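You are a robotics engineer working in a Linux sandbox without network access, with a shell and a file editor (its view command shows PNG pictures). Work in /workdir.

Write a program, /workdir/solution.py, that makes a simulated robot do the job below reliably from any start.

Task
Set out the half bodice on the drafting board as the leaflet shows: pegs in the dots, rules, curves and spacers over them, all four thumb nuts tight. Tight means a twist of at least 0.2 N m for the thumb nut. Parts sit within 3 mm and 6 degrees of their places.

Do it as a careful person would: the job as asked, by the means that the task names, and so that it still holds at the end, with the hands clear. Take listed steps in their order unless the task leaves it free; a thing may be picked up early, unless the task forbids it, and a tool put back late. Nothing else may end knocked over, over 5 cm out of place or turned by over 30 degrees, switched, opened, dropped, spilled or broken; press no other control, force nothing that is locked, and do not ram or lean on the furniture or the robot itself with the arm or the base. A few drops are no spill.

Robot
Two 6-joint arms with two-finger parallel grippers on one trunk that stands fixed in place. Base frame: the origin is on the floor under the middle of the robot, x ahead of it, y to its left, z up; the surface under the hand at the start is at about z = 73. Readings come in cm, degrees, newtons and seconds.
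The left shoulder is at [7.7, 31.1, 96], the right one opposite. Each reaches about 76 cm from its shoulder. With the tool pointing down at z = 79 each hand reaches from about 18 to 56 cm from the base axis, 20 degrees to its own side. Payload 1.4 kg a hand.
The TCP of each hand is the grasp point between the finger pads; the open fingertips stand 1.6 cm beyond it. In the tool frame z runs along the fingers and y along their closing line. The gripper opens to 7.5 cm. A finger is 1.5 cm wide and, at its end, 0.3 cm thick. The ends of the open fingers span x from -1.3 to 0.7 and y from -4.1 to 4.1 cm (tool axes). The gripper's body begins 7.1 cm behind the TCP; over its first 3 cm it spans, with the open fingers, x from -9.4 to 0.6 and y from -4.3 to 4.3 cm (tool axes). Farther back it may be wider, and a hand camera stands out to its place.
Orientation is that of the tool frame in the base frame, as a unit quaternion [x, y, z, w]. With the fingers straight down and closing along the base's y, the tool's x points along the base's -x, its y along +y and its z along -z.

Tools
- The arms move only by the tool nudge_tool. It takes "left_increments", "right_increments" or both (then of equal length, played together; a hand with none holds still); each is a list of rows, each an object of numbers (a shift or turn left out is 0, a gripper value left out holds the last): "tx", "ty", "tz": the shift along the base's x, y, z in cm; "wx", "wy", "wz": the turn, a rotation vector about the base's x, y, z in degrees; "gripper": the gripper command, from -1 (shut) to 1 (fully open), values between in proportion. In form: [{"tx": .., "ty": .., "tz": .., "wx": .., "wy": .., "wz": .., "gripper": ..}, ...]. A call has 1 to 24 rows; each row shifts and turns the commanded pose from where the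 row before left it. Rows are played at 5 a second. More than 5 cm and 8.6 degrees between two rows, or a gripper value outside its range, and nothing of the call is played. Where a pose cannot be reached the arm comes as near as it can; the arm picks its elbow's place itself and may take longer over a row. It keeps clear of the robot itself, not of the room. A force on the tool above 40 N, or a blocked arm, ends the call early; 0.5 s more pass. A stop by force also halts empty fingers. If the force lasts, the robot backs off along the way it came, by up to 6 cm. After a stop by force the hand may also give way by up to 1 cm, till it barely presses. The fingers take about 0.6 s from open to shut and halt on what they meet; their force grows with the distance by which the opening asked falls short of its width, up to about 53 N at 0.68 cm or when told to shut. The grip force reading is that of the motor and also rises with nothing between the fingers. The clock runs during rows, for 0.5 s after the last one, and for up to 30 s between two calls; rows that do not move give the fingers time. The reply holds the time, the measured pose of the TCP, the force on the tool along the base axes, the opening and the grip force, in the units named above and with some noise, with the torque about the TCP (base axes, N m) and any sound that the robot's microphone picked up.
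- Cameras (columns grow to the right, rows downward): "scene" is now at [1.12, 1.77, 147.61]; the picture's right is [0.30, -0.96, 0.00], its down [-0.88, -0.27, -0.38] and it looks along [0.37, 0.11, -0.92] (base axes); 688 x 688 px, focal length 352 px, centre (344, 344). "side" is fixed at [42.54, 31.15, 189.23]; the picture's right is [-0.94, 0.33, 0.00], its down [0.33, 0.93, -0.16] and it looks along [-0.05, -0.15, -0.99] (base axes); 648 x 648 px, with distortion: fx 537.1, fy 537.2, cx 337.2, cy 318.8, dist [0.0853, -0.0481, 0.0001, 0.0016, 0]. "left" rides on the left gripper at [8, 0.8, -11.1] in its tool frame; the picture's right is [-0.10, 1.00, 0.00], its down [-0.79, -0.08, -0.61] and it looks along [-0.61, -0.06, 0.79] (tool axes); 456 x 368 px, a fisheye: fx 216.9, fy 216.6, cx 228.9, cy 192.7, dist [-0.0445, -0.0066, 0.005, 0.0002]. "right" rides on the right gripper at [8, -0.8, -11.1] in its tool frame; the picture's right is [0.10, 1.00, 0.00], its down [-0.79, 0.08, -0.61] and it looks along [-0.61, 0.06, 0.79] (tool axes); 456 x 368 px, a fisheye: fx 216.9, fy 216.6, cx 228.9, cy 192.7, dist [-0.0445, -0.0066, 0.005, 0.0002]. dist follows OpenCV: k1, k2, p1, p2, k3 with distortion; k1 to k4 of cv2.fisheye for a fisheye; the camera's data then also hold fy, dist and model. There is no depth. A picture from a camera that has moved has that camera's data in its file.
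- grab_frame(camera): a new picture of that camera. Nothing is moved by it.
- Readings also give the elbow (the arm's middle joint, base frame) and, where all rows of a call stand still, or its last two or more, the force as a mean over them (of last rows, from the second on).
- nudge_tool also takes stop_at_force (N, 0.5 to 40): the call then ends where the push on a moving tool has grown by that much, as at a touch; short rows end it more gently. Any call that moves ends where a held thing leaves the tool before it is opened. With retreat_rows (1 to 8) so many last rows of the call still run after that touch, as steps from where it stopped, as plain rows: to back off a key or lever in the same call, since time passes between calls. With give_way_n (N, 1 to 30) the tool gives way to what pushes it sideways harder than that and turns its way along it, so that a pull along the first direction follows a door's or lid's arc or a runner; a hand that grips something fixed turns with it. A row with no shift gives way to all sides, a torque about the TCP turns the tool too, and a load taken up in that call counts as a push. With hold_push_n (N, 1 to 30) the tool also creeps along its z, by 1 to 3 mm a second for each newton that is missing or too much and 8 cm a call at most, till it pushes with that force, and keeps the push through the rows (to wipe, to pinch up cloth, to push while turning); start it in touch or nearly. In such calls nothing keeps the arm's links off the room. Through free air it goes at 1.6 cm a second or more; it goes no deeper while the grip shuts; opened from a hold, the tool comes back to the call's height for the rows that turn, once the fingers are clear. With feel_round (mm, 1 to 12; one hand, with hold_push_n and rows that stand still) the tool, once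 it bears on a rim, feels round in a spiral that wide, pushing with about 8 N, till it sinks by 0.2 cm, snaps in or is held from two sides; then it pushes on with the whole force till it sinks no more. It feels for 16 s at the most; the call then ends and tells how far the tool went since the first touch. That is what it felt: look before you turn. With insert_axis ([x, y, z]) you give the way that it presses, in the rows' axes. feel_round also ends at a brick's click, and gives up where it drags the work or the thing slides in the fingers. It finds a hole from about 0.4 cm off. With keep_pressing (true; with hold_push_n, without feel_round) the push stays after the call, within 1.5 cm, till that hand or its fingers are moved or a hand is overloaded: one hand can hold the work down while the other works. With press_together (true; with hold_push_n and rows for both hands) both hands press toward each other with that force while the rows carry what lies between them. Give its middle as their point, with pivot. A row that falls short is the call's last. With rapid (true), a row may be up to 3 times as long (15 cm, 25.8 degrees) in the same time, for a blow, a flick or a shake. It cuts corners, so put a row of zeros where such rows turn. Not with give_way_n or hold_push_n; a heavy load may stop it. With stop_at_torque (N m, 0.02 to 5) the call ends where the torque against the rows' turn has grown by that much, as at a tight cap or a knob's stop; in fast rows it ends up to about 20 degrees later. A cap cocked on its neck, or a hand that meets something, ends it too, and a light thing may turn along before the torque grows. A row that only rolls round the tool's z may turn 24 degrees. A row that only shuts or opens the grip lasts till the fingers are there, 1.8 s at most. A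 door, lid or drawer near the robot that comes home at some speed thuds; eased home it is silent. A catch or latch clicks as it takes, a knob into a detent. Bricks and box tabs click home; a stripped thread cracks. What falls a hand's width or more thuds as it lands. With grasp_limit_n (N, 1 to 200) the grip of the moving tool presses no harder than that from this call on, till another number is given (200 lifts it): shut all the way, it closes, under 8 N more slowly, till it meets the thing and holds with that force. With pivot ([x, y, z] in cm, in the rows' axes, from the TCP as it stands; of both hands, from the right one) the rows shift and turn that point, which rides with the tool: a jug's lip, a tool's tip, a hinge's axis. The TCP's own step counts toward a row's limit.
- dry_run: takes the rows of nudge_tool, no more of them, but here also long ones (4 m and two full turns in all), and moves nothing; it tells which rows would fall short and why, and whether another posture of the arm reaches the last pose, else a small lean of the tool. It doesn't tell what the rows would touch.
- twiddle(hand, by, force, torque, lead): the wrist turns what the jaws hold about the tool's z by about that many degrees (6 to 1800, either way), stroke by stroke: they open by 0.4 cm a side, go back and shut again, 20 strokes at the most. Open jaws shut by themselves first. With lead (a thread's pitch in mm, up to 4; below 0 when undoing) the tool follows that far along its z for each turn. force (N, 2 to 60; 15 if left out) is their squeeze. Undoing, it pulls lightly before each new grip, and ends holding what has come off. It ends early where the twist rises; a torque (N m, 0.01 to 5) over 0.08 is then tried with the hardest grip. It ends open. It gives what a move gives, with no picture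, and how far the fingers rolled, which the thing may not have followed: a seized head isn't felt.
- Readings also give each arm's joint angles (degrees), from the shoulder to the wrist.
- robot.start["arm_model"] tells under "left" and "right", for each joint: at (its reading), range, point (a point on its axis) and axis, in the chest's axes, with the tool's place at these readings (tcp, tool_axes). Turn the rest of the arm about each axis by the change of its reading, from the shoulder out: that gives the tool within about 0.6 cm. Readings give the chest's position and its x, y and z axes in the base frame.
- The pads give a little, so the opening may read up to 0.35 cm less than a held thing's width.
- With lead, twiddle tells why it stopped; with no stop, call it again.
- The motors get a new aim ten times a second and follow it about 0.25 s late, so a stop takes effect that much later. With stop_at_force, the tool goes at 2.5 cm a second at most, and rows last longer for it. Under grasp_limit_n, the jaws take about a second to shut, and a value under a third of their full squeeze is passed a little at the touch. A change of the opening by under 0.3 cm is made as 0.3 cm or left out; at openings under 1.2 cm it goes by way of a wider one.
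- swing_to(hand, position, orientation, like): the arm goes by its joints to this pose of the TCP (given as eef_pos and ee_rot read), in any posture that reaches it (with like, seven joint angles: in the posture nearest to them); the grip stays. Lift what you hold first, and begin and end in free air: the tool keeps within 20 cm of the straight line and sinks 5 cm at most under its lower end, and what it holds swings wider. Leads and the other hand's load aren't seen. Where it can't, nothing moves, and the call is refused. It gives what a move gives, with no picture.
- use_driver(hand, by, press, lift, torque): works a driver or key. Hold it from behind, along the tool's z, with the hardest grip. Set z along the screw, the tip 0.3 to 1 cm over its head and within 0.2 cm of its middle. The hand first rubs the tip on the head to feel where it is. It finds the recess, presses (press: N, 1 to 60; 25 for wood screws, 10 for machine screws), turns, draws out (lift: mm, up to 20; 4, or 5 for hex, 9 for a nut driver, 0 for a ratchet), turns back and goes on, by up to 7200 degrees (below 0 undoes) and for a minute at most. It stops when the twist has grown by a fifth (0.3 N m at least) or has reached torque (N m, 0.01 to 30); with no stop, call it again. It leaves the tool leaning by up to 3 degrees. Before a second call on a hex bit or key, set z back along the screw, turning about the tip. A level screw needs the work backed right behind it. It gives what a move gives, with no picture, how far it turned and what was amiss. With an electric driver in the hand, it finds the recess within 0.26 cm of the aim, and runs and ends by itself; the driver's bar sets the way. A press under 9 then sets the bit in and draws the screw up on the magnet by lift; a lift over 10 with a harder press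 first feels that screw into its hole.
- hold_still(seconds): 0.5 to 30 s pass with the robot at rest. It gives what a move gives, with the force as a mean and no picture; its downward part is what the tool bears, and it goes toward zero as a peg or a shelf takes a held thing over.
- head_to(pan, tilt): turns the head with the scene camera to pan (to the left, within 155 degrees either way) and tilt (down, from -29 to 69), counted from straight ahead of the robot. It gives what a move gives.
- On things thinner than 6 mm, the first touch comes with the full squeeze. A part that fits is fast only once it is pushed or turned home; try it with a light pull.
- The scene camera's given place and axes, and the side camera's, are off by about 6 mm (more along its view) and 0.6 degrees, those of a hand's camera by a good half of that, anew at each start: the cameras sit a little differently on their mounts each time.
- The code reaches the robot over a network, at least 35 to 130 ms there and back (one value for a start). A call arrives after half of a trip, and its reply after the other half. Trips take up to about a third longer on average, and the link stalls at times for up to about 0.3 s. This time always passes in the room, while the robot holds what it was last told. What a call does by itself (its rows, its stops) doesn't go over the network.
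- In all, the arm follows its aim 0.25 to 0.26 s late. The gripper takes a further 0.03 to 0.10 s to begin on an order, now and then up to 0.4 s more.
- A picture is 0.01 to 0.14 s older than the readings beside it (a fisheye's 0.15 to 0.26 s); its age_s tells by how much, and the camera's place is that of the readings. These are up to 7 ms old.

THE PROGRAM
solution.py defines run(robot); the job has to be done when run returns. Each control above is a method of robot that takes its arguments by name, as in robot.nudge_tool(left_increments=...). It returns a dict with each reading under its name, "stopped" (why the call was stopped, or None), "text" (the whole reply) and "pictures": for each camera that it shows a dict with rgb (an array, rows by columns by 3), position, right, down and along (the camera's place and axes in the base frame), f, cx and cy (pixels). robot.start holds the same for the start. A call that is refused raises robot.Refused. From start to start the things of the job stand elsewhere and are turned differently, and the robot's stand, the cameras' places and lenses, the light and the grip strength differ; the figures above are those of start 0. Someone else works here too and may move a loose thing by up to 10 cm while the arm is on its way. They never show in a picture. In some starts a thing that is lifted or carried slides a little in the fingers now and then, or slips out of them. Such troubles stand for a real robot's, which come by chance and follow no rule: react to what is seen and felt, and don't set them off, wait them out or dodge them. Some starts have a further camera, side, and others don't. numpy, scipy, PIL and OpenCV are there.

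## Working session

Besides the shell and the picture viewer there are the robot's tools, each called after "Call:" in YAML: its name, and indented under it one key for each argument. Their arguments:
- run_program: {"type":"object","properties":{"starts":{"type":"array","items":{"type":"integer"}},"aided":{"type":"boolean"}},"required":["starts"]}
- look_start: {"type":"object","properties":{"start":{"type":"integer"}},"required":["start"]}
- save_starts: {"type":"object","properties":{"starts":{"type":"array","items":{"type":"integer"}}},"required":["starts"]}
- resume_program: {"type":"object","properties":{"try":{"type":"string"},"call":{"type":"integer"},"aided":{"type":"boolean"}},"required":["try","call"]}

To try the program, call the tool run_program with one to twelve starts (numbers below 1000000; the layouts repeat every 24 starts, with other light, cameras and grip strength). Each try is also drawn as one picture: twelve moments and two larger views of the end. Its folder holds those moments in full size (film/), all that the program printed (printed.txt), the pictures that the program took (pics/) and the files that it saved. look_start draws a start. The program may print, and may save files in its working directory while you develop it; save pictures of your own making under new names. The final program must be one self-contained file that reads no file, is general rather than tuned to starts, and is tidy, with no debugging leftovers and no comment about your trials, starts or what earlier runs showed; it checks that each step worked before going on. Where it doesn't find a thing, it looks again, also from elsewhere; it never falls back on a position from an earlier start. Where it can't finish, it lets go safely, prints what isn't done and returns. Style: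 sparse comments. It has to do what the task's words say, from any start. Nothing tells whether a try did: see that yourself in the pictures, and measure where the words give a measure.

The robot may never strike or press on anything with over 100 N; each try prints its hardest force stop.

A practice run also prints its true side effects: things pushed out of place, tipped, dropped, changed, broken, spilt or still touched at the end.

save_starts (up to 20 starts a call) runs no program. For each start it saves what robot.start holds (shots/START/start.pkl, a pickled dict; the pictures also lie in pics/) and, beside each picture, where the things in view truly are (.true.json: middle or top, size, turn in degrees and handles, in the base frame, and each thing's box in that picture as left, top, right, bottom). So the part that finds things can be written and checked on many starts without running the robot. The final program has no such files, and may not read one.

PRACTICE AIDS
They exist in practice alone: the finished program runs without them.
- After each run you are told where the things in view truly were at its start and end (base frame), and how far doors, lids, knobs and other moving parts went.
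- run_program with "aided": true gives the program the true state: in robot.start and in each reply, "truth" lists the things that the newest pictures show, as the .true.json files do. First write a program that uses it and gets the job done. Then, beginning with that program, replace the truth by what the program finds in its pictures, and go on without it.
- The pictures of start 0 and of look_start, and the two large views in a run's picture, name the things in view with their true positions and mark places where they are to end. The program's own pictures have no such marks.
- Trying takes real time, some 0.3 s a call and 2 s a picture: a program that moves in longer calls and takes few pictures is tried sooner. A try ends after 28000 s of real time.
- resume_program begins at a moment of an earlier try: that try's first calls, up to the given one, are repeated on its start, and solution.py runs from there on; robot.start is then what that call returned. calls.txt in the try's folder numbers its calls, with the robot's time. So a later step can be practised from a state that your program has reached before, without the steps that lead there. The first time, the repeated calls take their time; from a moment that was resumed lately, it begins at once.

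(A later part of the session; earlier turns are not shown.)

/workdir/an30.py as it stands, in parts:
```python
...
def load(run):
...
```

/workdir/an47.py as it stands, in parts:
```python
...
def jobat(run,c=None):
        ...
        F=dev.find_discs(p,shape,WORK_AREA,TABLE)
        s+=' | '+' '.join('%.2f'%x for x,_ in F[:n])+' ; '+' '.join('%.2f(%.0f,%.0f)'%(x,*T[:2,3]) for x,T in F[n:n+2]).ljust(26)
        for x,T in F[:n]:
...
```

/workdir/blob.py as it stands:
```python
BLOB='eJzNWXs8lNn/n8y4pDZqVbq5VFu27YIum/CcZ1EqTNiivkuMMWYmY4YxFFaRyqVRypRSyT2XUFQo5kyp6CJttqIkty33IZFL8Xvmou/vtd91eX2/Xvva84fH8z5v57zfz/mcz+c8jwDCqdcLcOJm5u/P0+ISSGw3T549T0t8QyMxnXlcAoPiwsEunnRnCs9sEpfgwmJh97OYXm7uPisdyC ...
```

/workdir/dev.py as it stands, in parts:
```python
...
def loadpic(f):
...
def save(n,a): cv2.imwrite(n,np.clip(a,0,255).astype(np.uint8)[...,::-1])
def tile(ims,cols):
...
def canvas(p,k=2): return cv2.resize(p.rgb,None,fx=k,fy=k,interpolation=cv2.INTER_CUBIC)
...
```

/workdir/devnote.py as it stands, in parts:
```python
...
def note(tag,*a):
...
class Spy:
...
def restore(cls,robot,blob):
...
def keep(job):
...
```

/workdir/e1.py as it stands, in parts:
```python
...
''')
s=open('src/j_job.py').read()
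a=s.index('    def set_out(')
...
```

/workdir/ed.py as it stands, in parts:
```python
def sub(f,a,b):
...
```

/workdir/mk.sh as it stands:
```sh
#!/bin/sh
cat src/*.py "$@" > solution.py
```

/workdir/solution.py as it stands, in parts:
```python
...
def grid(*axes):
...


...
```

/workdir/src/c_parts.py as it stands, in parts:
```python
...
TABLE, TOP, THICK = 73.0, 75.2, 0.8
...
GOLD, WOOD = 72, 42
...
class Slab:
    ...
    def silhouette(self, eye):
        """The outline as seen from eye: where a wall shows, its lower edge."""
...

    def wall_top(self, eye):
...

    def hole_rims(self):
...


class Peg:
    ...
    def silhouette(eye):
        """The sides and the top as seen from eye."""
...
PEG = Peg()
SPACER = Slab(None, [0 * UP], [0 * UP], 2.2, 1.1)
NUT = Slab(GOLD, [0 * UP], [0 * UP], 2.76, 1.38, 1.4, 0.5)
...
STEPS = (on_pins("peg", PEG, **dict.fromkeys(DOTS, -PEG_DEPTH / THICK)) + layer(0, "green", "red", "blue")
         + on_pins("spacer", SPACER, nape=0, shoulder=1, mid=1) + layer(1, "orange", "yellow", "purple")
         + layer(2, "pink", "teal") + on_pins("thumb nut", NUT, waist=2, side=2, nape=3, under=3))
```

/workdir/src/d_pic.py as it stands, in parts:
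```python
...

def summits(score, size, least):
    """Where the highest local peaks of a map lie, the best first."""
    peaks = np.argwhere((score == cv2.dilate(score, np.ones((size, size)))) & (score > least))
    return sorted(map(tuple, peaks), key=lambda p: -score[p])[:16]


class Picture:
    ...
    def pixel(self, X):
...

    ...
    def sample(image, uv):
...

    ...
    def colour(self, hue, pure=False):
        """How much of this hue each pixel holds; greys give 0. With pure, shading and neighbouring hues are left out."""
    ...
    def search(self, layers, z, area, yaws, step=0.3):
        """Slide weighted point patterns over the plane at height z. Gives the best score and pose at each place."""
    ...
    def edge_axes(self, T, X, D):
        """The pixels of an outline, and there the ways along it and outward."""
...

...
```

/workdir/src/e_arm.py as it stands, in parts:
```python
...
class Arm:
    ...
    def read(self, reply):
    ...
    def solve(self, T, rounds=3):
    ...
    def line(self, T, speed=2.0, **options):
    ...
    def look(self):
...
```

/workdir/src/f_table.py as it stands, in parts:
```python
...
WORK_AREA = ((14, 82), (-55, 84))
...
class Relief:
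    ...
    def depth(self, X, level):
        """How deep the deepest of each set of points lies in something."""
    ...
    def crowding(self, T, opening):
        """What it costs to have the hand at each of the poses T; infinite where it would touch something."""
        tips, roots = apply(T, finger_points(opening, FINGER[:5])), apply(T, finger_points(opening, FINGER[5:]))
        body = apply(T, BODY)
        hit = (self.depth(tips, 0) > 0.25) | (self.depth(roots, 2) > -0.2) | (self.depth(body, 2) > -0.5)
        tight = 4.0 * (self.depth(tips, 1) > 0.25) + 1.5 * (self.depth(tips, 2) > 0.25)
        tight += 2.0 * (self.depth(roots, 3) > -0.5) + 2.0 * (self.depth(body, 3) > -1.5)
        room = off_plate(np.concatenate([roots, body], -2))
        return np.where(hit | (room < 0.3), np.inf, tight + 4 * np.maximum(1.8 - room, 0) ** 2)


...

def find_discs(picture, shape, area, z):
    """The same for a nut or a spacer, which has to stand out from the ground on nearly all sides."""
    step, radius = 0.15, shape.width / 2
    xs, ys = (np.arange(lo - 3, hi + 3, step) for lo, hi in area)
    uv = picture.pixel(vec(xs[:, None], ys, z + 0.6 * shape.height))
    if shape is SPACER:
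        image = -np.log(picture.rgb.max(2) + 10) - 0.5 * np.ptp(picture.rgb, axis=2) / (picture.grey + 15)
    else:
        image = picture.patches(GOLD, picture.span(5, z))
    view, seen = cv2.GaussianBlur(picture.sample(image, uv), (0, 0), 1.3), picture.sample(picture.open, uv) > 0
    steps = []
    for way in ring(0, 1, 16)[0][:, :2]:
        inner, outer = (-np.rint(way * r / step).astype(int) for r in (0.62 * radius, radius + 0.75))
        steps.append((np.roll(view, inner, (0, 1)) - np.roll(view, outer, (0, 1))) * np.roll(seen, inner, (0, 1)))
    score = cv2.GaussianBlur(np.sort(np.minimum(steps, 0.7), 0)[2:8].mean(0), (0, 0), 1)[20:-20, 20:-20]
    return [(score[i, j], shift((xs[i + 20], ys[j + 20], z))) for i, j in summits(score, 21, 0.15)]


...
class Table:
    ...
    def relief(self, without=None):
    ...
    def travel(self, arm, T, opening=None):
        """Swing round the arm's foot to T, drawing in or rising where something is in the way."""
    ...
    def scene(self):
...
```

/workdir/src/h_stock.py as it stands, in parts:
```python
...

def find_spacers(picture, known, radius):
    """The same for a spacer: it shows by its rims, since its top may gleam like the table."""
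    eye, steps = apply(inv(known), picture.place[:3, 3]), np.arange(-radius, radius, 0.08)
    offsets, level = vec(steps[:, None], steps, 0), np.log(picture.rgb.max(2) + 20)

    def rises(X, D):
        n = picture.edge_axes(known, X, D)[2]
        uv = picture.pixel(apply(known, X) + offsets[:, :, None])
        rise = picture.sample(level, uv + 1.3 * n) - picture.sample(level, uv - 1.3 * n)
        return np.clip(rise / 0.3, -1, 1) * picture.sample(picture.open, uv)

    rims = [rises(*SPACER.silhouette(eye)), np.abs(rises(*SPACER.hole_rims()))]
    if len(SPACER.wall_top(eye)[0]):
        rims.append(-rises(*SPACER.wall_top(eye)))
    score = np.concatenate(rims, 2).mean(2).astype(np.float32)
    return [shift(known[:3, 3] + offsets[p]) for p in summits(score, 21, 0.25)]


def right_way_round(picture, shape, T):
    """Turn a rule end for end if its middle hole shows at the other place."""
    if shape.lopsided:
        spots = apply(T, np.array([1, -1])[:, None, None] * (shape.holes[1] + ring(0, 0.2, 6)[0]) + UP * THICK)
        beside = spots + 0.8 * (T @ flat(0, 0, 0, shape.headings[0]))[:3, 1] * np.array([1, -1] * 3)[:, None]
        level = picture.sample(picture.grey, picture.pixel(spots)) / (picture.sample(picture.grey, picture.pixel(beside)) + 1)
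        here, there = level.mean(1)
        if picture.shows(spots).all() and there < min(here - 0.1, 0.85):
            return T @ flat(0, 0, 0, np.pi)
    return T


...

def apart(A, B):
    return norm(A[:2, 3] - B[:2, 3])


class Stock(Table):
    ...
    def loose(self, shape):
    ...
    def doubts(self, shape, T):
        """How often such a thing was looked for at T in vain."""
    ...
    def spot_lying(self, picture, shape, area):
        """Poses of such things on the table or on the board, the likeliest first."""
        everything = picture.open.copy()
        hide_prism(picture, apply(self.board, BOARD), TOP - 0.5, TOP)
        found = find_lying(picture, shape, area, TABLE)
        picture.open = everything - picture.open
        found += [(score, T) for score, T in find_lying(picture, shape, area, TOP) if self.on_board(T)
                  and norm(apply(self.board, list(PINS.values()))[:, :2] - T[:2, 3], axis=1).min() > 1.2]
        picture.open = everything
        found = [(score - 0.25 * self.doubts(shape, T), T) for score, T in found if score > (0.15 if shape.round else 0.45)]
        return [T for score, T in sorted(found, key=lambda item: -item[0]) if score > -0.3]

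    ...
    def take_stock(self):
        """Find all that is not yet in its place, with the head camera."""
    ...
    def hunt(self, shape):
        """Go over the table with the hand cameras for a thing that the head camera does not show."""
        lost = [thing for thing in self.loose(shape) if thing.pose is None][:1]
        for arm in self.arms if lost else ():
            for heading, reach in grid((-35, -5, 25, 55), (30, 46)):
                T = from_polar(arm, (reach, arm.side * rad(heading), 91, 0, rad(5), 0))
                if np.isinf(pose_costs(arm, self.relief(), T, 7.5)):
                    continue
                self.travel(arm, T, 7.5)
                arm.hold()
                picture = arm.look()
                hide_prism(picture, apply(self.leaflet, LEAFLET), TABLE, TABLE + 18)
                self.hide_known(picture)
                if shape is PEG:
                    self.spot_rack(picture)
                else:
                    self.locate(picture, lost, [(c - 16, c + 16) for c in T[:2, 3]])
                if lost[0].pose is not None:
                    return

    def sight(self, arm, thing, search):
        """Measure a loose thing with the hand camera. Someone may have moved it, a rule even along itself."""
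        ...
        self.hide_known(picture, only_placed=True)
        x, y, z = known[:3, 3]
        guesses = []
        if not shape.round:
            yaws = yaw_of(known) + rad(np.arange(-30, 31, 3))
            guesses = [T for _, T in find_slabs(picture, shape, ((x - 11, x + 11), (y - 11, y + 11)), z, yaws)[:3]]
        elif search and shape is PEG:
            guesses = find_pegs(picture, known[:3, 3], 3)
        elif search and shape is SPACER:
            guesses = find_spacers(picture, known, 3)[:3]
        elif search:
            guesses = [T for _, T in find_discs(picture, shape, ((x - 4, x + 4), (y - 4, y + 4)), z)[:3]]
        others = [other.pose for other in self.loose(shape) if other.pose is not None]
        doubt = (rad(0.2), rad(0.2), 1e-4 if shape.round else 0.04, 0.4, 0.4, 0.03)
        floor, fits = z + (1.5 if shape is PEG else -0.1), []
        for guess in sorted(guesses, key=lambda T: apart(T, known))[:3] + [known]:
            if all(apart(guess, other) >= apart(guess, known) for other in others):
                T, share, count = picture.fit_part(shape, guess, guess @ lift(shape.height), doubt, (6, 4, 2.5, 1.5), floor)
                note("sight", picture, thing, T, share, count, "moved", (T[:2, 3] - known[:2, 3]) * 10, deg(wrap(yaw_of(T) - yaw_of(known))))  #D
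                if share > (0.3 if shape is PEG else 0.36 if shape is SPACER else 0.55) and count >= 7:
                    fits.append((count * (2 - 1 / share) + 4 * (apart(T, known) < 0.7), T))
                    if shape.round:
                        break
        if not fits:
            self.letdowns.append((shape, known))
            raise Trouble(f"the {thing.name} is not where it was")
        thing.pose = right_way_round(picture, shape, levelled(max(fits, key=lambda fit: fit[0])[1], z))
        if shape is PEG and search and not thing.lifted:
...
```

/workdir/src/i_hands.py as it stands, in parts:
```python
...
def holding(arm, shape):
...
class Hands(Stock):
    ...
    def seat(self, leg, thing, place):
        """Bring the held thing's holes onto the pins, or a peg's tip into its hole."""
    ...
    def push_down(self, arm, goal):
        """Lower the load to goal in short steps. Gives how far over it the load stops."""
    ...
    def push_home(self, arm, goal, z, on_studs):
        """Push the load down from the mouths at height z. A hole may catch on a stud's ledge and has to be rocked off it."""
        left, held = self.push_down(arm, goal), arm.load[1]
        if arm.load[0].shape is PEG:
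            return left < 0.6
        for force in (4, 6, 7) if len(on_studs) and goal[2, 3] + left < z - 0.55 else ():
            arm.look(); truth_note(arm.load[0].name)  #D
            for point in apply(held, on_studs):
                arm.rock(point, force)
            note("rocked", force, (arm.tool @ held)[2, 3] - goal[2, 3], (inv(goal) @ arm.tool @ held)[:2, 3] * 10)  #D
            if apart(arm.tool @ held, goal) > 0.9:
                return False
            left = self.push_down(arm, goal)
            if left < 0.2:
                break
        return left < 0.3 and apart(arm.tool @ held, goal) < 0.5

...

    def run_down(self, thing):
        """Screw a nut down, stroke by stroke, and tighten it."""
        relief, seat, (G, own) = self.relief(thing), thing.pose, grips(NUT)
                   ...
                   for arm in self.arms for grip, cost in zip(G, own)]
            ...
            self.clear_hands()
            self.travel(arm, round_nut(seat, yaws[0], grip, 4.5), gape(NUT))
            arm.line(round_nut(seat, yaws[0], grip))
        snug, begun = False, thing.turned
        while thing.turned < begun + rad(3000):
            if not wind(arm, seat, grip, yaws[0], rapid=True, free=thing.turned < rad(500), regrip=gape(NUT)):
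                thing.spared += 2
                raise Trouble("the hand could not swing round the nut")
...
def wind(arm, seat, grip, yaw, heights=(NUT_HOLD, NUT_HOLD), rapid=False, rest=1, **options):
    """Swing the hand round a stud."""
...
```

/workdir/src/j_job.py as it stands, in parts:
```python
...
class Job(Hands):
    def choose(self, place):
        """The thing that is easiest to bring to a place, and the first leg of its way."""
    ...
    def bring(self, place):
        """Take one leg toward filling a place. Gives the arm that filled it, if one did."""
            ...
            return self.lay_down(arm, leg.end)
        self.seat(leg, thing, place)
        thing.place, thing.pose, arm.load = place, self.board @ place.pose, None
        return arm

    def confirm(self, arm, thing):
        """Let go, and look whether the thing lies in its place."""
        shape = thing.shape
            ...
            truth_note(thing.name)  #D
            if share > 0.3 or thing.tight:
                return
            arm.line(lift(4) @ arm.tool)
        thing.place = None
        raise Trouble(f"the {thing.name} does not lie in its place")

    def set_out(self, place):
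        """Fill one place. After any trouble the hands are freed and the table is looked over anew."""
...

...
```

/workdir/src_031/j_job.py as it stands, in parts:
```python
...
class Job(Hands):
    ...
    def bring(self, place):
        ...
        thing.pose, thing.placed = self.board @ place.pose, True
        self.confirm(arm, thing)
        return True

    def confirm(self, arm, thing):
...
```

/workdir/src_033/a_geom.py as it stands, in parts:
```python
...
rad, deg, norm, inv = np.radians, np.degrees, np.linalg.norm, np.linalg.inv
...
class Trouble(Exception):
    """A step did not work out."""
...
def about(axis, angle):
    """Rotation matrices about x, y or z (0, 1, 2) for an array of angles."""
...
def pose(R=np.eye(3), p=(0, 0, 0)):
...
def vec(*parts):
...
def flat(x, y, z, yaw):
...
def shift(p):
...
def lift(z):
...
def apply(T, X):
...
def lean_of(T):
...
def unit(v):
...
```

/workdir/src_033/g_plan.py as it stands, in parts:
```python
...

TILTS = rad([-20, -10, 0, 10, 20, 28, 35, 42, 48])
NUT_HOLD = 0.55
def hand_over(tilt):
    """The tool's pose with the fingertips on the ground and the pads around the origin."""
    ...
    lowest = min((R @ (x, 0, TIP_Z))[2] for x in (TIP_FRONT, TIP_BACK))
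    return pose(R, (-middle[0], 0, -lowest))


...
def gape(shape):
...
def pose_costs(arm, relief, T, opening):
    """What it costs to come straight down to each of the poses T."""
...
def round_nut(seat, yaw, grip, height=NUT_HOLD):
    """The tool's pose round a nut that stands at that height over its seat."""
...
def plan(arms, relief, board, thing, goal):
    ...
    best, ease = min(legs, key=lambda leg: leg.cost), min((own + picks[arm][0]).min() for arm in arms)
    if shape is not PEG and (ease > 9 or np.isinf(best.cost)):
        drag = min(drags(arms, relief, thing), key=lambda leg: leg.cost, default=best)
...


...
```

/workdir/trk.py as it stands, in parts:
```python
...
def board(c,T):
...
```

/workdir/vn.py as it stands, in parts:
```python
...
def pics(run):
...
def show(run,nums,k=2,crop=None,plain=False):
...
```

```bash
cd /workdir && cp -r src src_034 && cat ed.py && python3 - <<'E'
from ed import sub
# reach
sub('g','TILTS = rad([-20, -10, 0, 10, 20, 28, 35, 42, 48])','TILTS = rad([-20, -10, 0, 10, 20, 28, 35, 42, 48, 51, 54])')
sub('g','''    return pose(R, (-middle[0], 0, -lowest))''','''    short = np.interp(deg(tilt), (48, 54), (0, 0.45))
    return pose(R, (-middle[0] - short, 0, -lowest))''')
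sub('f','(self.depth(body, 2) > -0.5)','(self.depth(body, 2) > 0.1)')
sub('g','''    if shape is not PEG and (ease > 9 or np.isinf(best.cost)):''','''    if shape is not PEG and (np.isinf(best.cost) or ease > 9 and shape is not NUT):''')
# discs
sub('f','''def find_discs(picture, shape, area, z):
    """The same for a nut or a spacer, which has to stand out from the ground on nearly all sides."""
''','''def match_rims(picture, shape, known, radius):
    """The same for a nut or spacer near known, by its rims alone: a spacer's top may gleam like the table."""
    eye, steps = apply(inv(known), picture.place[:3, 3]), np.arange(-radius, radius, 0.08)
    offsets = vec(steps[:, None], steps, 0)
    level = np.log(picture.rgb.max(2) + 20) / 0.3 if shape is SPACER else picture.colour(GOLD) / -15

    def rises(X, D):
        n = picture.edge_axes(known, X, D)[2]
        uv = picture.pixel(apply(known, X) + offsets[:, :, None])
        rise = picture.sample(level, uv + 1.3 * n) - picture.sample(level, uv - 1.3 * n)
        return np.clip(rise, -1, 1) * picture.sample(picture.open, uv)

    rims = [rises(*shape.silhouette(eye))]
    if shape is SPACER:
        rims.append(np.abs(rises(*shape.hole_rims())))
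        if len(shape.wall_top(eye)[0]):
            rims.append(-rises(*shape.wall_top(eye)))
    score = np.concatenate(rims, 2).mean(2).astype(np.float32)
    return [(score[p], shift(known[:3, 3] + offsets[p])) for p in summits(score, 21, 0.25)]


def find_discs(picture, shape, area, z):
    """The same anywhere in an area: a nut or spacer stands out from the ground on nearly all sides."""
''')
sub('f','''    return [(score[i, j], shift((xs[i + 20], ys[j + 20], z))) for i, j in summits(score, 21, 0.15)]''',
'''    spots = [shift((xs[i + 20], ys[j + 20], z)) for i, j in summits(score, 21, 0.1, 50)]
    return sorted((match for T in spots for match in match_rims(picture, shape, T, 0.5)[:1]), key=lambda match: -match[0])''')
sub('d','''def summits(score, size, least):''','''def summits(score, size, least, most=16):''')
sub('d','''key=lambda p: -score[p])[:16]''','''key=lambda p: -score[p])[:most]''')
s=open('src/h_stock.py').read()
a=s.index('def find_spacers');b=s.index('def right_way_round')
s=s[:a]+s[b:];open('src/h_stock.py','w').write(s)
sub('h','''        found = [(score - 0.25 * self.doubts(shape, T), T) for score, T in found if score > (0.15 if shape.round else 0.45)]
        return [T for score, T in sorted(found, key=lambda item: -item[0]) if score > -0.3]''',
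'''        found = [(score - 0.1 * self.doubts(shape, T), T) for score, T in found]
        return [T for score, T in sorted(found, key=lambda item: -item[0]) if score > (0.7 if shape is NUT else 0.45)]''')
sub('h','''        elif search and shape is SPACER:
            guesses = find_spacers(picture, known, 3)[:3]
''','''        elif shape is SPACER:
            guesses = [T for _, T in match_rims(picture, shape, known, 3)[:3]]
''')
sub('h','''if share > (0.3 if shape is PEG else 0.36 if shape is SPACER else 0.55) and count >= 7:''','''if share > least_share(shape) and count >= 7:''')
sub('h','''def apart(A, B):''','''def least_share(shape):
    """How much of a thing's outline has to be made out."""
    return 0.32 if shape in (PEG, SPACER) else 0.5


def apart(A, B):''')
sub('h','''        lost = [thing for thing in self.loose(shape) if thing.pose is None][:1]
        for arm in self.arms if lost else ():
''','''        lost = sorted(self.loose(shape), key=lambda thing: thing.pose is not None)[:1]
        lost[0].pose = None
        for arm in self.arms:
''')
sub('h','''                if np.isinf(pose_costs(arm, self.relief(), T, 7.5)):''','''                if T[1, 3] < WORK_AREA[1][0] or np.isinf(pose_costs(arm, self.relief(), T, 7.5)):''')
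sub('h','''                if lost[0].pose is not None:
                    return
''','''                if lost[0].pose is not None:
                    return
        self.letdowns = []
''')
sub('j','''            if share > 0.3 or thing.tight:''','''            if share > least_share(shape) or thing.tight:''')
sub('j','''        self.seat(leg, thing, place)
''','''        try:
            self.seat(leg, thing, place)
        except Trouble:
            if holding(arm, thing.shape):
                raise
''')
# pegs
sub('i','''        left, held = self.push_down(arm, goal), arm.load[1]
        if arm.load[0].shape is PEG:
            return left < 0.6
''','''        if arm.load[0].shape is PEG:
            return self.push_down(arm, lift(0.2) @ goal) < 0.4
        left, held = self.push_down(arm, goal), arm.load[1]
''')
# nuts
sub('i','''            self.travel(arm, round_nut(seat, yaws[0], grip, 4.5), gape(NUT))
            arm.line(round_nut(seat, yaws[0], grip))
''','''            self.travel(arm, round_nut(seat, yaws[0], grip, 4.5), gape(NUT) + 1.2)
            arm.line(round_nut(seat, yaws[0], grip), speed=1.0)
''')
sub('i','''            if not wind(arm, seat, grip, yaws[0], rapid=True, free=thing.turned < rad(500), regrip=gape(NUT)):
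''','''            if not any(wind(arm, seat, grip, yaws[0], rapid=True, free=thing.turned < rad(500), regrip=gape(NUT)) for _ in range(2)):
''')
sub('i','''                thing.place = None
                raise Trouble("the nut is not on its stud")
''','''                self.confirm(arm, thing)
                raise Trouble("the fingers missed the nut")
''')
# move confirm into Hands
s=open('src/j_job.py').read();a=s.index('    def confirm');b=s.index('    def set_out');c=s[a:b];open('src/j_job.py','w').write(s[:a]+s[b:])
sub('i','    def run_down(self, thing):',c+'    def run_down(self, thing):')
E
cat > an50.py <<'E'
from an47 import *
for run in sys.argv[1:]:
    C=pickle.load(open(f'runs/{run}/cks.pkl','rb'))
    j,c=jobat(run)
    nuts=[t for t in j.things if t.name=='nut' and t.pose is not None];far=max(nuts,key=lambda t:min(norm(t.pose[:2,3]-a.foot[:2]) for a in j.arms))
    k=0
    for place in STEPS[:-1]:
        th=[t for t in j.loose(place.shape) if t is not far][0];th.place=place;th.pose=j.board@place.pose
    p0=far.pose.copy()
    for extra in (0,1,2,3):
        a=j.arms[1];far.pose=shift(extra*unit((p0[:3,3]-a.foot)*(1,1,0)))@p0;s='';t0=time.time()
        for k in range(3):
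            leg,th=j.choose(STEPS[-1])
            if leg is None: s+='NONE';break
            s+='%s %s %.0f t%.0f e%.0f->%s; '%(leg.arm.hand[0],leg.kind,leg.cost,deg(lean_of(leg.grip@pose(about(1,np.pi)))),deg(leg.arm.solve(leg.start@leg.grip))[2],leg.end[:2,3].round());th.pose=leg.end
            if leg.kind=='seat': break
        print(run,'%.1f'%(norm(p0[:2,3]-a.foot[:2])+extra),s,'%.0fs'%(time.time()-t0),flush=True)
E
python3 an50.py 034_start48 034_start50 034_start51 034_start56 031_start2 031_start8 033_start30 033_start47
```

```text
def sub(f,a,b):
    f='src/'+[x for x in __import__('os').listdir('src') if x.startswith(f)][0]
    s=open(f).read();assert s.count(a)==1,(f,a,s.count(a));open(f,'w').write(s.replace(a,b))
034_start48 65.7 r relay 21 t54 e60->[30.  5.]; l seat 7 t10 e85->[20. 15.];  0s
034_start48 66.7 r relay 23 t54 e45->[30.  5.]; l seat 7 t10 e85->[20. 15.];  0s
034_start48 67.7 r relay 24 t54 e47->[30.  5.]; l seat 7 t10 e85->[20. 15.];  0s
034_start48 68.7 r drag 25 t56 e54->[ 63. -11.]; r relay 16 t35 e57->[31. 20.]; l seat 7 t10 e111->[20. 15.];  0s
034_start50 69.1 r relay 19 t54 e37->[37.  2.]; l seat 2 t0 e82->[24. 15.];  0s
034_start50 70.1 r drag 26 t56 e51->[ 66. -21.]; r relay 11 t42 e62->[35. 20.]; l seat 2 t0 e117->[24. 15.];  1s
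034_start50 71.1 r drag 27 t56 e44->[ 67. -21.]; r relay 12 t42 e56->[35. 20.]; l seat 2 t0 e117->[24. 15.];  1s
034_start50 72.1 r drag 29 t56 e34->[ 68. -21.]; r relay 12 t48 e63->[30. 10.]; l seat 2 t0 e116->[24. 15.];  1s
034_start51 67.4 r relay 18 t54 e54->[37. -2.]; r seat 4 t0 e73->[21. 11.];  0s
034_start51 68.4 r relay 19 t54 e47->[37. -2.]; r seat 4 t0 e73->[21. 11.];  0s
034_start51 69.4 r relay 21 t54 e37->[37. -2.]; r seat 4 t0 e73->[21. 11.];  0s
034_start51 70.4 r drag 27 t56 e38->[ 67. -17.]; r relay 13 t42 e59->[32. 15.]; l seat 4 t0 e115->[21. 11.];  0s
034_start56 68.6 r relay 21 t54 e58->[30.  5.]; l seat 7 t10 e86->[20. 15.];  0s
034_start56 69.6 r relay 21 t54 e52->[30.  5.]; l seat 7 t10 e86->[20. 15.];  0s
034_start56 70.6 r relay 23 t54 e44->[30.  5.]; l seat 7 t10 e86->[20. 15.];  0s
034_start56 71.6 r relay 26 t54 e34->[30.  5.]; l seat 7 t10 e86->[20. 15.];  0s
031_start2 68.8 r relay 19 t54 e35->[37.  2.]; l seat 2 t0 e82->[24. 16.];  0s
031_start2 69.8 r drag 26 t56 e50->[ 66. -22.]; r relay 11 t42 e61->[36. 20.]; l seat 2 t0 e117->[24. 16.];  1s
031_start2 70.8 r drag 27 t56 e42->[ 67. -22.]; r relay 12 t42 e55->[36. 20.]; l seat 2 t0 e117->[24. 16.];  1s
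031_start2 71.8 NONE 0s
031_start8 68.7 r relay 21 t54 e58->[33.  5.]; l seat 7 t10 e79->[20. 15.];  0s
031_start8 69.7 r relay 22 t54 e51->[33.  5.]; l seat 7 t10 e79->[20. 15.];  0s
031_start8 70.7 r relay 23 t54 e44->[33.  5.]; l seat 7 t10 e79->[20. 15.];  0s
031_start8 71.7 r drag 26 t56 e43->[ 66. -11.]; r relay 16 t42 e65->[31. 20.]; l seat 7 t10 e113->[20. 15.];  0s
033_start30 65.5 r relay 16 t54 e62->[32.  1.]; l seat 2 t0 e82->[26. 11.];  0s
033_start30 66.5 r relay 18 t54 e56->[32.  1.]; l seat 2 t0 e82->[26. 11.];  0s
033_start30 67.5 r relay 19 t54 e49->[32.  1.]; l seat 2 t0 e82->[26. 11.];  0s
033_start30 68.5 r drag 24 t56 e60->[ 65. -18.]; r relay 10 t35 e61->[37. 16.]; l seat 2 t0 e99->[26. 11.];  1s
033_start47 65.1 r relay 17 t48 e55->[33. 17.]; l seat 6 t0 e111->[20. 10.];  0s
033_start47 66.1 r relay 18 t48 e48->[33. 17.]; l seat 6 t0 e111->[20. 10.];  0s
033_start47 67.1 r relay 20 t54 e58->[33. -0.]; l seat 6 t0 e75->[20. 10.];  0s
033_start47 68.1 r relay 21 t54 e51->[33. -0.]; l seat 6 t0 e75->[20. 10.];  0s
```

```bash
cd /workdir && python3 - <<'E'
from ed import sub
sub('g','''    costs = (deg(TILTS) / 22) ** 2 + 1.0 * (TILTS < 0)''','''    costs = (deg(TILTS) / 22) ** 2 + 1.0 * (TILTS < 0) + 0.5 * np.maximum(deg(TILTS) - 48, 0)''')
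sub('b','rad([-125, -50, 32,','rad([-125, -50, 26,')
sub('b','LEAST_BEND = rad(17)','LEAST_BEND = rad(11)')
E
cat > exp18.py <<'E'
def run(robot):
    robot=Spy(robot);j=restore(Job,robot,BLOB)
    try:
        arm=j.arms[1];j.take_stock()
        far=max(j.loose(NUT),key=lambda t:norm(t.pose[:2,3]-arm.foot[:2]))
        h=rad(3)
        for r in (67,68.5,69.3,69.7,70,70.5):
            T=flat(*(arm.foot[:2]+r*np.array([np.cos(h),np.sin(h)])),TABLE+2,h)@hand_over(rad(54))
            if r==67: j.travel(arm,lift(5)@T,3.76)
            arm.line(lift(2)@T,rest=0);arm.line(T,rest=3)
            note('reach',r,deg(arm.solve(T)).round(1),deg(arm.q).round(1),(arm.tool-T)[:3,3]*10,arm.reply['right_ft_force'])
        arm.line(lift(6)@T)
        others=[t for t in j.loose(NUT) if t is not far]
        for t in others: t.shape=SPACER;t.name='spacer'
        leg,thing=j.choose(STEPS[-1]);note('leg',leg.kind,leg.cost)
        j.bring(STEPS[-1]);arm.look();j.scene()
    except Exception: note('EXC',traceback.format_exc())
    keep(j)
E
python3 an50.py 034_start48 034_start50 | cut -c1-110; ./mk.sh devnote.py blob.py exp18.py
```

```text
034_start48 65.7 r relay 24 t54 e60->[30.  5.]; l seat 7 t10 e85->[20. 15.];  0s
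034_start48 66.7 r relay 26 t54 e45->[30.  5.]; l seat 7 t10 e85->[20. 15.];  0s
034_start48 67.7 r relay 27 t54 e47->[30.  5.]; l seat 7 t10 e85->[20. 15.];  0s
034_start48 68.7 r drag 25 t56 e54->[ 63. -11.]; r relay 15 t35 e57->[31. 20.]; l seat 7 t10 e111->[20. 15.]; 
034_start50 69.1 r relay 21 t54 e37->[37.  2.]; l seat 2 t0 e82->[24. 15.];  0s
034_start50 70.1 r drag 26 t56 e51->[ 66. -21.]; r relay 11 t42 e62->[35. 20.]; l seat 2 t0 e117->[24. 15.];  
034_start50 71.1 r drag 27 t56 e44->[ 67. -21.]; r relay 11 t42 e56->[35. 20.]; l seat 2 t0 e117->[24. 15.];  
034_start50 72.1 r drag 28 t56 e34->[ 68. -21.]; r relay 12 t48 e63->[38. 22.]; l seat 2 t0 e112->[24. 15.];  
```

Call:
resume_program:
  try: "034_start50"
  call: 125

```text
start 50: the program ran to its end; ended at 386 s after 46 calls; force stops 0; side effects: none; picture: runs/036_start50/film.png
truly, at the start (base frame, cm): drafting board middle [36.7, 18.2, 75.9], turned -93.0 degrees; brass peg middle [58.0, 40.3, 75.8], turned 95.0 degrees; brass peg middle [58.3, 36.3, 75.8], turned 95.0 degrees; brass peg middle [58.6, 32.3, 75.8], turned 95.0 degrees; brass peg middle [59.0, 28.3, 75.8], turned 95.0 degrees; brass peg middle [59.3, 24.3, 75.8], turned 95.0 degrees; blue centre line rule middle [41.5, 45.5, 73.4], turned 0.0 degrees; red armhole line rule middle [33.8, 60.6, 73.4], turned -8.0 degrees; green side seam rule middle [33.5, -10.5, 73.4], turned 7.0 degrees; yellow chest line rule middle [33.9, 50.3, 73.4], turned -180.0 degrees; orange waist line rule middle [39.2, 67.2, 73.4], turned 176.0 degrees; purple neckline curve middle [29.9, -25.5, 73.4], turned -101.0 degrees; teal shoulder rule middle [55.9, -21.9, 73.4], turned 44.0 degrees; pink armhole curve middle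 [43.4, -22.1, 73.4], turned -94.0 degrees; black spacer middle [58.6, 17.0, 73.4], turned 78.0 degrees; black spacer middle [56.0, 10.4, 73.4], turned 124.0 degrees
truly, at the end (base frame, cm): drafting board middle [36.7, 18.2, 75.9], turned -93.0 degrees; brass peg middle [58.0, 40.3, 75.8], turned 95.0 degrees; brass peg middle [58.3, 36.3, 75.8], turned 95.0 degrees; brass peg middle [58.6, 32.3, 75.8], turned 95.0 degrees; brass peg middle [59.0, 28.3, 75.8], turned 95.0 degrees; brass peg middle [59.3, 24.3, 75.8], turned 95.0 degrees; blue centre line rule middle [41.5, 45.5, 73.4], turned 0.0 degrees; red armhole line rule middle [33.8, 60.6, 73.4], turned -8.0 degrees; green side seam rule middle [33.5, -10.5, 73.4], turned 7.0 degrees; yellow chest line rule middle [33.9, 50.3, 73.4], turned -180.0 degrees; orange waist line rule middle [39.2, 67.2, 73.4], turned 176.0 degrees; purple neckline curve middle [29.9, -25.5, 73.4], turned -101.0 degrees; teal shoulder rule middle [55.9, -21.9, 73.4], turned 44.0 degrees; pink armhole curve middle [43.4, -22.1, 73.4], turned -94.0 degrees; black spacer middle [58.6, 17.0, 73.4], turned 78.0 degrees; black spacer middle [56.0, 10.4, 73.4], turned 124.0 degrees
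```

```bash
cd /workdir && cut -c1-240 runs/036_start50/notes.txt | grep -v "stock"
```

```text
c126 t0 w0 follow [(np.float64(0.9759825327510917), 447)] [np.float64(0.0015013311716662772)]
c130 t314 w12 reach 67 [ 3.4 72.3 55.2  1.3 -0.3  0.8] [ 3.4 72.2 55.1  1.3 -0.3  1.1] [0.82 0.3  1.52] [-6.1, -0.6, 3.4]
c132 t317 w14 reach 68.50 [ 3.4 77.5 44.4  6.9 -0.3  0.8] [ 3.4 77.3 45.1  6.9 -0.4  0.9] [-2.48  0.5  -2.68] [-12.1, -1.3, 2.4]
c134 t320 w16 reach 69.30 [ 3.4 81.2 36.7 10.9 -0.4  0.8] [ 3.4 80.7 37.9 10.4 -0.4  0.9] [-1.76  0.69 -1.11] [-14.9, -0.4, 3.1]
c136 t323 w17 reach 69.70 [ 3.3 83.6 31.7 13.5 -0.4  0.8] [ 3.4 83.6 32.4 13.6 -0.4  0.9] [-3.33  0.1  -5.74] [-6.0, -0.9, 2.8]
c138 t326 w18 reach 70 [ 3.3 86.1 26.6 16.1 -0.4  0.8] [ 3.4 86.  26.7 16.1 -0.4  0.9] [-0.17  0.4   0.02] [0.3, 0.5, -0.6]
c140 t329 w20 reach 70.50 [ 3.3 86.9 24.9 17.  -0.4  0.8] [ 3.4 86.4 27.3 16.3 -0.4  0.9] [-9.15 -0.19 -8.92] [-8.6, -0.4, 3.4]
c141 t331 w22 leg relay 22.00
c141 t331 w22 PLAN the thumb nut at the under point right relay 22.00 tilt 54.00 [  6.  85.  34.  11. -12.  -8.] [ 54.  34. 139. -44.  -4.  -2.]
c144 t338 w26 sight #144 nut 0.98 54 moved [ 6.06 -1.41] -0.00
c146 t340 w28 sight #146 nut 0.76 42 moved [0.11 0.47] -0.00
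c149 t343 w30 sight #149 nut 0.73 40 moved [ 0.09 -0.8 ] 0.00
c150 t346 w31 land [2.96 0.04 2.78]
c152 t348 w32 land [4.01 0.66 6.63]
c154 t351 w34 land [-2.76  0.21 -2.65]
c157 t355 w37 grip nut over -0.07 off [-1.65 -0.42  0.63] width 2.55
c162 t366 w48 held #162 nut 0.81 30 [0] moved [ 0.36 -0.13 -0.43] [ 0.08 -0.96  0.  ]
c164 t370 w52 down 0.09 [ 4.61 -1.56] [-0.   -1.33 -0.15] [0.0, -1.1, 6.2]
c165 t371 w53 down 0.07 [ 4.66 -1.57] [-0.   -1.36 -0.15] [-2.0, -3.5, 6.4]
c171 t385 w61 CHECKPOINT
```

```bash
cd /workdir && sed -i "s/for x,T in F\[n:n+2\]/for x,T in F[n:n+1]/; s/.ljust(26)/.ljust(14)/" an47.py && time python3 an47.py && python3 - <<'E'
from vn import *
P=pics('036_start50');ks=list(P)
ims=show('036_start50',[149,162,ks[-2]],1)
p=Picture(loadpic(P[ks[-1]]));im=canvas(p,1)[100:468,160:616].copy();ims.append(im*230/np.percentile(im,98))
save('v/a.png',tile(ims,2))
E
```

```text
1/1  | 1.00 1.00 1.00 1.00 ; 0.60(18,53)    | 0.83 0.81 0.80 ; 0.47(19,-53)  
1/10  | 1.00 1.00 1.00 1.00 ; 0.45(20,73)   ?(42,-38) | 0.89 0.88 0.84 ; 0.33(34,-48)  
1/11  | 1.00 1.00 1.00 1.00 ;                | 0.85 0.79 0.77 ; 0.32(46,-38)  
1/12  | 1.00 1.00 1.00 1.00 ; 0.31(20,78)    | 0.84 0.84 0.84 ; 0.45(82,76)   
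1/2  | 1.00 1.00 1.00 1.00 ;                | 0.81 0.77 0.77 ; 0.32(33,-44)  
1/3  | 1.00 1.00 1.00 1.00 ; 0.65(18,73)    | 0.81 0.79 0.75 ; 0.48(49,-49)  
1/4  | 1.00 1.00 1.00 1.00 ; 0.56(18,68)    | 0.86 0.85 0.81 ; 0.42(33,-48)  
1/5  | 1.00 1.00 1.00 1.00 ; 0.26(36,78)    | 0.76 0.76 0.75 ; 0.44(80,-44)  
1/6  | 1.00 1.00 1.00 1.00 ; 0.52(18,53)    | 0.83 0.80 0.74 ; 0.43(19,51)   
1/7  | 1.00 1.00 1.00 0.55 ;               ?(24,-25) | 0.79 0.77 0.76 ; 0.44(53,-56)  
1/8  | 1.00 1.00 1.00 1.00 ; 0.38(21,78)    | 0.81 0.80 0.68 ; 0.42(19,51)   
1/9  | 1.00 1.00 1.00 1.00 ; 0.50(41,73)    | 0.78 0.76 0.75 ; 0.43(79,-49)  
3/30  | 1.00 1.00 1.00 1.00 ; 0.47(18,53)    | 0.85 0.84 0.79 ; 0.40(30,-48)  
3/34  | 1.00 1.00 1.00 1.00 ; 0.26(19,73)   ?(42,-37) | 0.91 0.84 0.83 ; 0.42(81,-49)  
3/37  | 1.00 1.00 1.00 1.00 ; 0.60(16,53)    | 0.72 0.70 0.59 ; 0.43(79,-39)  
3/38  | 1.00 1.00 1.00 1.00 ; 0.31(22,78)    | 0.77 0.74 0.70 ; 0.57(82,76)   
3/39  | 1.00 1.00 1.00 1.00 ; 0.32(19,73)    | 0.83 0.82 0.81 ; 0.37(30,-48)  
3/40  | 1.00 1.00 1.00 1.00 ; 0.55(17,67)    | 0.78 0.77 0.76 ; 0.45(82,65)   
3/41  | 1.00 1.00 1.00 1.00 ; 0.32(21,73)    | 0.92 0.90 0.90 ; 0.37(18,50)   
3/42  | 1.00 1.00 1.00 1.00 ; 0.31(20,78)    | 0.79 0.73 0.69 ; 0.41(73,-45)  
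3/44  | 1.00 1.00 1.00 0.77 ; 0.26(23,83)    | 0.88 0.86 0.83 ; 0.36(18,50)   
3/45  | 1.00 1.00 1.00 1.00 ; 0.69(51,-55)   | 0.82 0.78 0.76 ; 0.45(38,-54)  
3/46  | 1.00 1.00 1.00 1.00 ; 0.33(36,73)   ?(31,-43)?(39,-41) | 0.80 0.78 0.76 ; 0.37(78,-49)  
3/47  | 1.00 1.00 1.00 1.00 ;                | 0.88 0.87 0.83 ; 0.44(31,-48)  
4/48  | 1.00 1.00 1.00 1.00 ;                | 0.84 0.84 0.81 ; 0.35(81,-44)  
4/49  | 1.00 1.00 1.00 1.00 ; 0.50(18,53)    | 0.83 0.78 0.74 ; 0.44(80,-53)  
4/50  | 1.00 1.00 1.00 1.00 ; 0.39(17,63)    | 0.86 0.84 0.82 ; 0.35(44,-44)  
4/51  | 1.00 1.00 1.00 1.00 ; 0.29(20,83)    | 0.90 0.89 0.85 ; 0.44(81,-48)  
4/52  | 1.00 1.00 1.00 1.00 ; 0.62(18,82)    | 0.86 0.80 0.75 ; 0.41(18,51)   
4/53  | 1.00 1.00 1.00 1.00 ; 0.55(21,82)    | 0.86 0.86 0.85 ; 0.45(18,50)   
4/55  | 1.00 1.00 1.00 1.00 ;               ?(24,-25) | 0.82 0.74 0.68 ; 0.59(82,81)   
4/56  | 1.00 1.00 1.00 1.00 ;                | 0.86 0.85 0.84 ; 0.42(19,51)   
4/57  | 1.00 1.00 1.00 1.00 ; 0.53(18,65)    | 0.78 0.78 0.75 ; 0.43(19,51)   
4/59  | 1.00 1.00 1.00 1.00 ; 0.47(18,69)    | 0.84 0.84 0.83 ; 0.40(19,50)   
4/60  | 1.00 1.00 1.00 1.00 ; 0.32(20,78)    | 0.90 0.88 0.88 ; 0.67(38,-21)  
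4/67  | 1.00 1.00 1.00 1.00 ; 0.26(21,78)    | 0.80 0.77 0.69 ; 0.60(82,75)   
real	0m26.344s
user	0m25.869s
sys	0m0.760s
```

View /workdir/v/a.png

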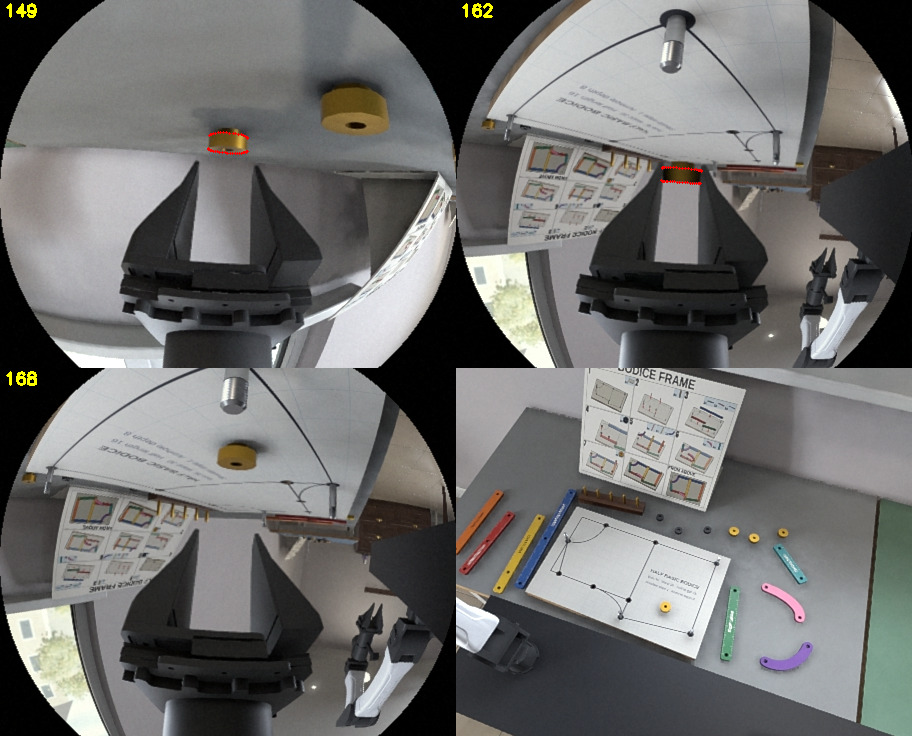

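```bash
cd /workdir && python3 - <<'E'
from ed import sub
sub('b','''CAMERA = grid((-1.5, 1.5), (-1.5, 1.5), (0, 3)) @ about(1, rad(142.3)).T + (8, 0, -11.1)''',
'''CAMERA = grid((-1.5, 1.5), (-1.5, 0, 1.5), (0, 1.5, 3))[[*range(10), 11, 15, 17]] @ about(1, rad(142.3)).T + (8, 0, -11.1)''')
sub('b','''CAMERA = grid((-1.5, 1.5), (-1.5, 0, 1.5), (0, 1.5, 3))[[*range(10), 11, 15, 17]] @ about(1, rad(142.3)).T + (8, 0, -11.1)''',
'''CAMERA = grid((-1.5, 1.5), (-1.5, 0, 1.5), (0, 1.5, 3)) @ about(1, rad(142.3)).T + (8, 0, -11.1)''')
sub('e','''            note("NO SWING")  #D
            pass
''','''            note("NO SWING")  #D
            self.aim = self.reading
''')
sub('j','''            if share''','''            if share''') if 0 else None
E
cat > final.sh <<'E'
#!/bin/sh
cat src/*.py | grep -v '#D$' > solution.py
python3 -c "import solution" && python3 -m pyflakes solution.py 2>/dev/null
wc solution.py
E
chmod +x final.sh; ./final.sh; sed -n 1,127p src/a_geom.py; awk 'length>140' solution.py | wc -l; python3 - <<'E'
import re,ast
s=open('/workdir/solution.py').read()
names=set(re.findall(r'def (\w+)',s))|set(re.findall(r'^([A-Z_]+)\b',s,re.M))|set(re.findall(r'self\.(\w+)',s))|set(re.findall(r'\b([A-Z][A-Z_]{2,})\b',s))
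print([n for n in names if len(re.findall(r'\b'+n+r'\b',s))<2])
E
```

```text
 1917 11890 92522 solution.py
import cv2
import numpy as np
from scipy.optimize import least_squares
from scipy.spatial.transform import Rotation

rad, deg, norm, inv = np.radians, np.degrees, np.linalg.norm, np.linalg.inv
UP = np.array([0.0, 0.0, 1.0])


class Trouble(Exception):
    """A step did not work out."""


# ---------------------------------------------------------------- geometry (cm, radians)

def rot(v):
    return Rotation.from_rotvec(v).as_matrix()


def rotvec(R):
    return Rotation.from_matrix(R).as_rotvec()


def about(axis, angle):
    """Rotation matrices about x, y or z (0, 1, 2) for an array of angles."""
    angle = np.asarray(angle, float)
    R = np.zeros(angle.shape + (3, 3))
    i, j = (axis + 1) % 3, (axis + 2) % 3
    R[..., axis, axis] = 1
    R[..., i, i] = R[..., j, j] = np.cos(angle)
    R[..., j, i] = np.sin(angle)
    R[..., i, j] = -np.sin(angle)
    return R


def pose(R=np.eye(3), p=(0, 0, 0)):
    T = np.zeros(np.broadcast_shapes(np.shape(R)[:-2], np.shape(p)[:-1]) + (4, 4))
    T[..., :3, :3], T[..., :3, 3], T[..., 3, 3] = R, p, 1
    return T


def vec(*parts):
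    return np.stack(np.broadcast_arrays(*parts), -1).astype(float)


def flat(x, y, z, yaw):
    return pose(about(2, yaw), vec(x, y, z))


def shift(p):
    return pose(p=np.asarray(p, float))


def lift(z):
    return shift(vec(0, 0, z))


def apply(T, X):
    origin = T[:3, 3] if T.ndim == 2 else T[..., None, :3, 3]
    return np.asarray(X, float) @ np.swapaxes(T[..., :3, :3], -1, -2) + origin


def move(R, v):
    return np.einsum("...ij,...j->...i", R, np.asarray(v, float))


def yaw_of(T):
    return np.arctan2(T[..., 1, 0], T[..., 0, 0])


def lean_of(T):
    return np.arccos(np.clip(T[2, 2], -1, 1))


def levelled(T, z):
    return flat(T[0, 3], T[1, 3], z, yaw_of(T))


def wrap(a):
    return (a + np.pi) % (2 * np.pi) - np.pi


def unit(v):
    return v / (norm(v, axis=-1, keepdims=True) + 1e-12)


def between(A, B, t):
    w = rotvec(B[:3, :3] @ A[:3, :3].T)
    return pose(rot(np.outer(t, w)) @ A[:3, :3], A[:3, 3] + np.outer(t, B[:3, 3] - A[:3, 3]))


def eased(n):
    t = np.arange(1, n + 1) / n
    return t * t * (3 - 2 * t)


def pointing(yaw, tilt=0.0):
    """Tool orientation with level jaws, the fingers leaning away from the camera by tilt."""
    return about(2, yaw) @ about(1, np.pi - np.asarray(tilt))


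def resample(points, step):
    """Evenly spaced points along a polyline, and its direction at each."""
    points = np.asarray(points, float)
    s = np.r_[0, np.cumsum(norm(np.diff(points, axis=0), axis=1))]
    n = max(1, round(s[-1] / step))
    at = (np.arange(n) + 0.5) * s[-1] / n

    def point(t):
        return np.stack([np.interp(t, s, c) for c in points.T], -1)

    return point(at), unit(point(at + 0.05) - point(at - 0.05))


def ring(centre, radius, n):
    a = (np.arange(n) + 0.5) * 2 * np.pi / n
    return centre + radius * vec(np.cos(a), np.sin(a), 0), vec(-np.sin(a), np.cos(a), 0)


def joined(pairs):
    return [np.concatenate(column) for column in zip(*pairs)]


def box(half_x, half_y):
    return vec(half_x * np.array([-1, 1, 1, -1, -1]), half_y * np.array([-1, -1, 1, 1, -1]), 0)


1
['MORPH_ELLIPSE', 'INTER_LINEAR', 'MORPH_CLOSE', 'ZYX', 'lean_of', 'TM_CCORR']
```

```bash
cd /workdir && python3 - <<'E'
from ed import sub
sub('a','''def lean_of(T):
    return np.arccos(np.clip(T[2, 2], -1, 1))


''','')
s=open('devnote.py').read()
open('devnote.py','w').write(s+'def lean_of(T): return np.arccos(np.clip(T[2,2],-1,1))\n')
s=open('dev.py').read()
open('dev.py','w').write(s+'\ndef lean_of(T): return np.arccos(np.clip(T[2,2],-1,1))\n')
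import glob,re,numpy as np
for f in sorted(glob.glob('runs/03[134]_*/notes.txt')):
    out=[]
    for l in open(f):
        m=re.search(r'c(\d+) .*held #\d+ (\w+) ([\d.]+) [\d.]+ \[(\d+)\] moved \[(.*?)\] \[(.*?)\]',l)
        if m:
            d=np.array(m[5].split(),float);r=np.array(m[6].split(),float)
            if abs(d[0])>3 or abs(r[1])>3.5: out.append('%s:%s %.0fmm %.0fdeg s%s'%(m[1],m[2],d[0],r[1],m[3]))
        if 'slipped' in l or 'thud' in l or 'left the tool' in l: out.append(l[:90].strip())
    if out: print(f[5:16],out[:7])
E
```

```text
031_start1/ ['165:peg 3mm 0deg s0.68', '188:peg -1mm 5deg s0.79', '204:peg 0mm 6deg s0.74', '214:peg 1mm 6deg s0.74', '247:peg -0mm -4deg s0.71', '265:peg 3mm -1deg s0.84', '269:peg -3mm -0deg s0.71']
031_start10 ['399:blue 1mm 5deg s0.90', '446:blue -0mm 5deg s0.83', '489:blue -0mm 5deg s0.87', '569:blue 1mm 6deg s0.80', '664:spacer 1mm -4deg s0.82']
031_start11 ['825:yellow -0mm -5deg s0.99', '931:yellow -0mm -5deg s0.95']
031_start12 ['290:green -0mm -4deg s0.96', '331:green 0mm -4deg s0.94', '643:yellow 0mm -6deg s0.97', '668:yellow -0mm -4deg s0.97', '753:yellow 0mm -5deg s0.96', '821:yellow 0mm -4deg s0.94']
031_start2/ ['112:peg -9mm -0deg s0.76', '755:green 0mm -4deg s0.84', '1000:spacer -0mm -6deg s0.61', '1074:spacer 1mm -7deg s0.61', '1228:spacer 2mm -4deg s0.86', '1285:orange -4mm 1deg s0.99', '1413:yellow -0mm -4deg s0.90']
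031_start3/ ['637:yellow -0mm -6deg s0.87', '879:purple -0mm -6deg s0.91', '1363:purple -0mm -4deg s0.86', '1379:purple -0mm -5deg s0.93', '1446:purple -0mm -5deg s0.94', '1576:purple -0mm -4deg s0.83', '1704:purple 0mm -4deg s0.91']
031_start5/ ['397:blue 0mm 4deg s0.99', '434:blue 0mm 5deg s0.98']
031_start7/ ['215:peg 2mm 6deg s0.76', '478:green -1mm -4deg s0.98', '518:green 0mm -4deg s0.97', '796:yellow -0mm -5deg s0.94', '2045:nut -0mm -6deg s0.65', '2631:nut 1mm -4deg s0.65']
031_start8/ ['318:green -0mm 7deg s0.98', '641:blue 1mm 5deg s0.99']
033_start30 ['143:peg -4mm -1deg s0.71', '252:peg -4mm 0deg s0.74', '682:orange -0mm -4deg s0.97', '824:purple -4mm -0deg s0.72']
033_start34 ['359:green 0mm -5deg s0.96']
033_start37 ['140:peg -3mm 0deg s0.66', '286:peg -4mm 0deg s0.79']
033_start38 ['200:peg -4mm -0deg s0.76', '639:spacer -0mm -4deg s0.74', '849:purple -4mm 1deg s0.62']
033_start40 ['555:spacer 4mm -0deg s0.82']
033_start45 ['476:spacer 3mm 0deg s0.56']
033_start46 ['263:peg -2mm 6deg s0.55', '516:green -8mm -0deg s0.49', '585:green -0mm 7deg s0.40', '649:green 4mm 1deg s0.37', '695:green 4mm 1deg s0.34', '708:green 4mm 0deg s0.33', '727:green -1mm 7deg s0.38']
033_start47 ['182:peg -6mm -0deg s0.89', '550:peg -10mm 0deg s0.82']
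034_start52 ['359:blue 7mm 0deg s0.90', '676:blue -8mm -0deg s0.77', '733:spacer 1mm -4deg s0.70', '781:spacer 1mm -4deg s0.69', '1331:nut 1mm -4deg s0.83']
034_start53 ['1166:nut -0mm -6deg s0.83']
034_start56 ['318:green 1mm 7deg s0.91']
034_start60 ['305:green -0mm -5deg s0.86', '632:purple -5mm 0deg s0.61']
```

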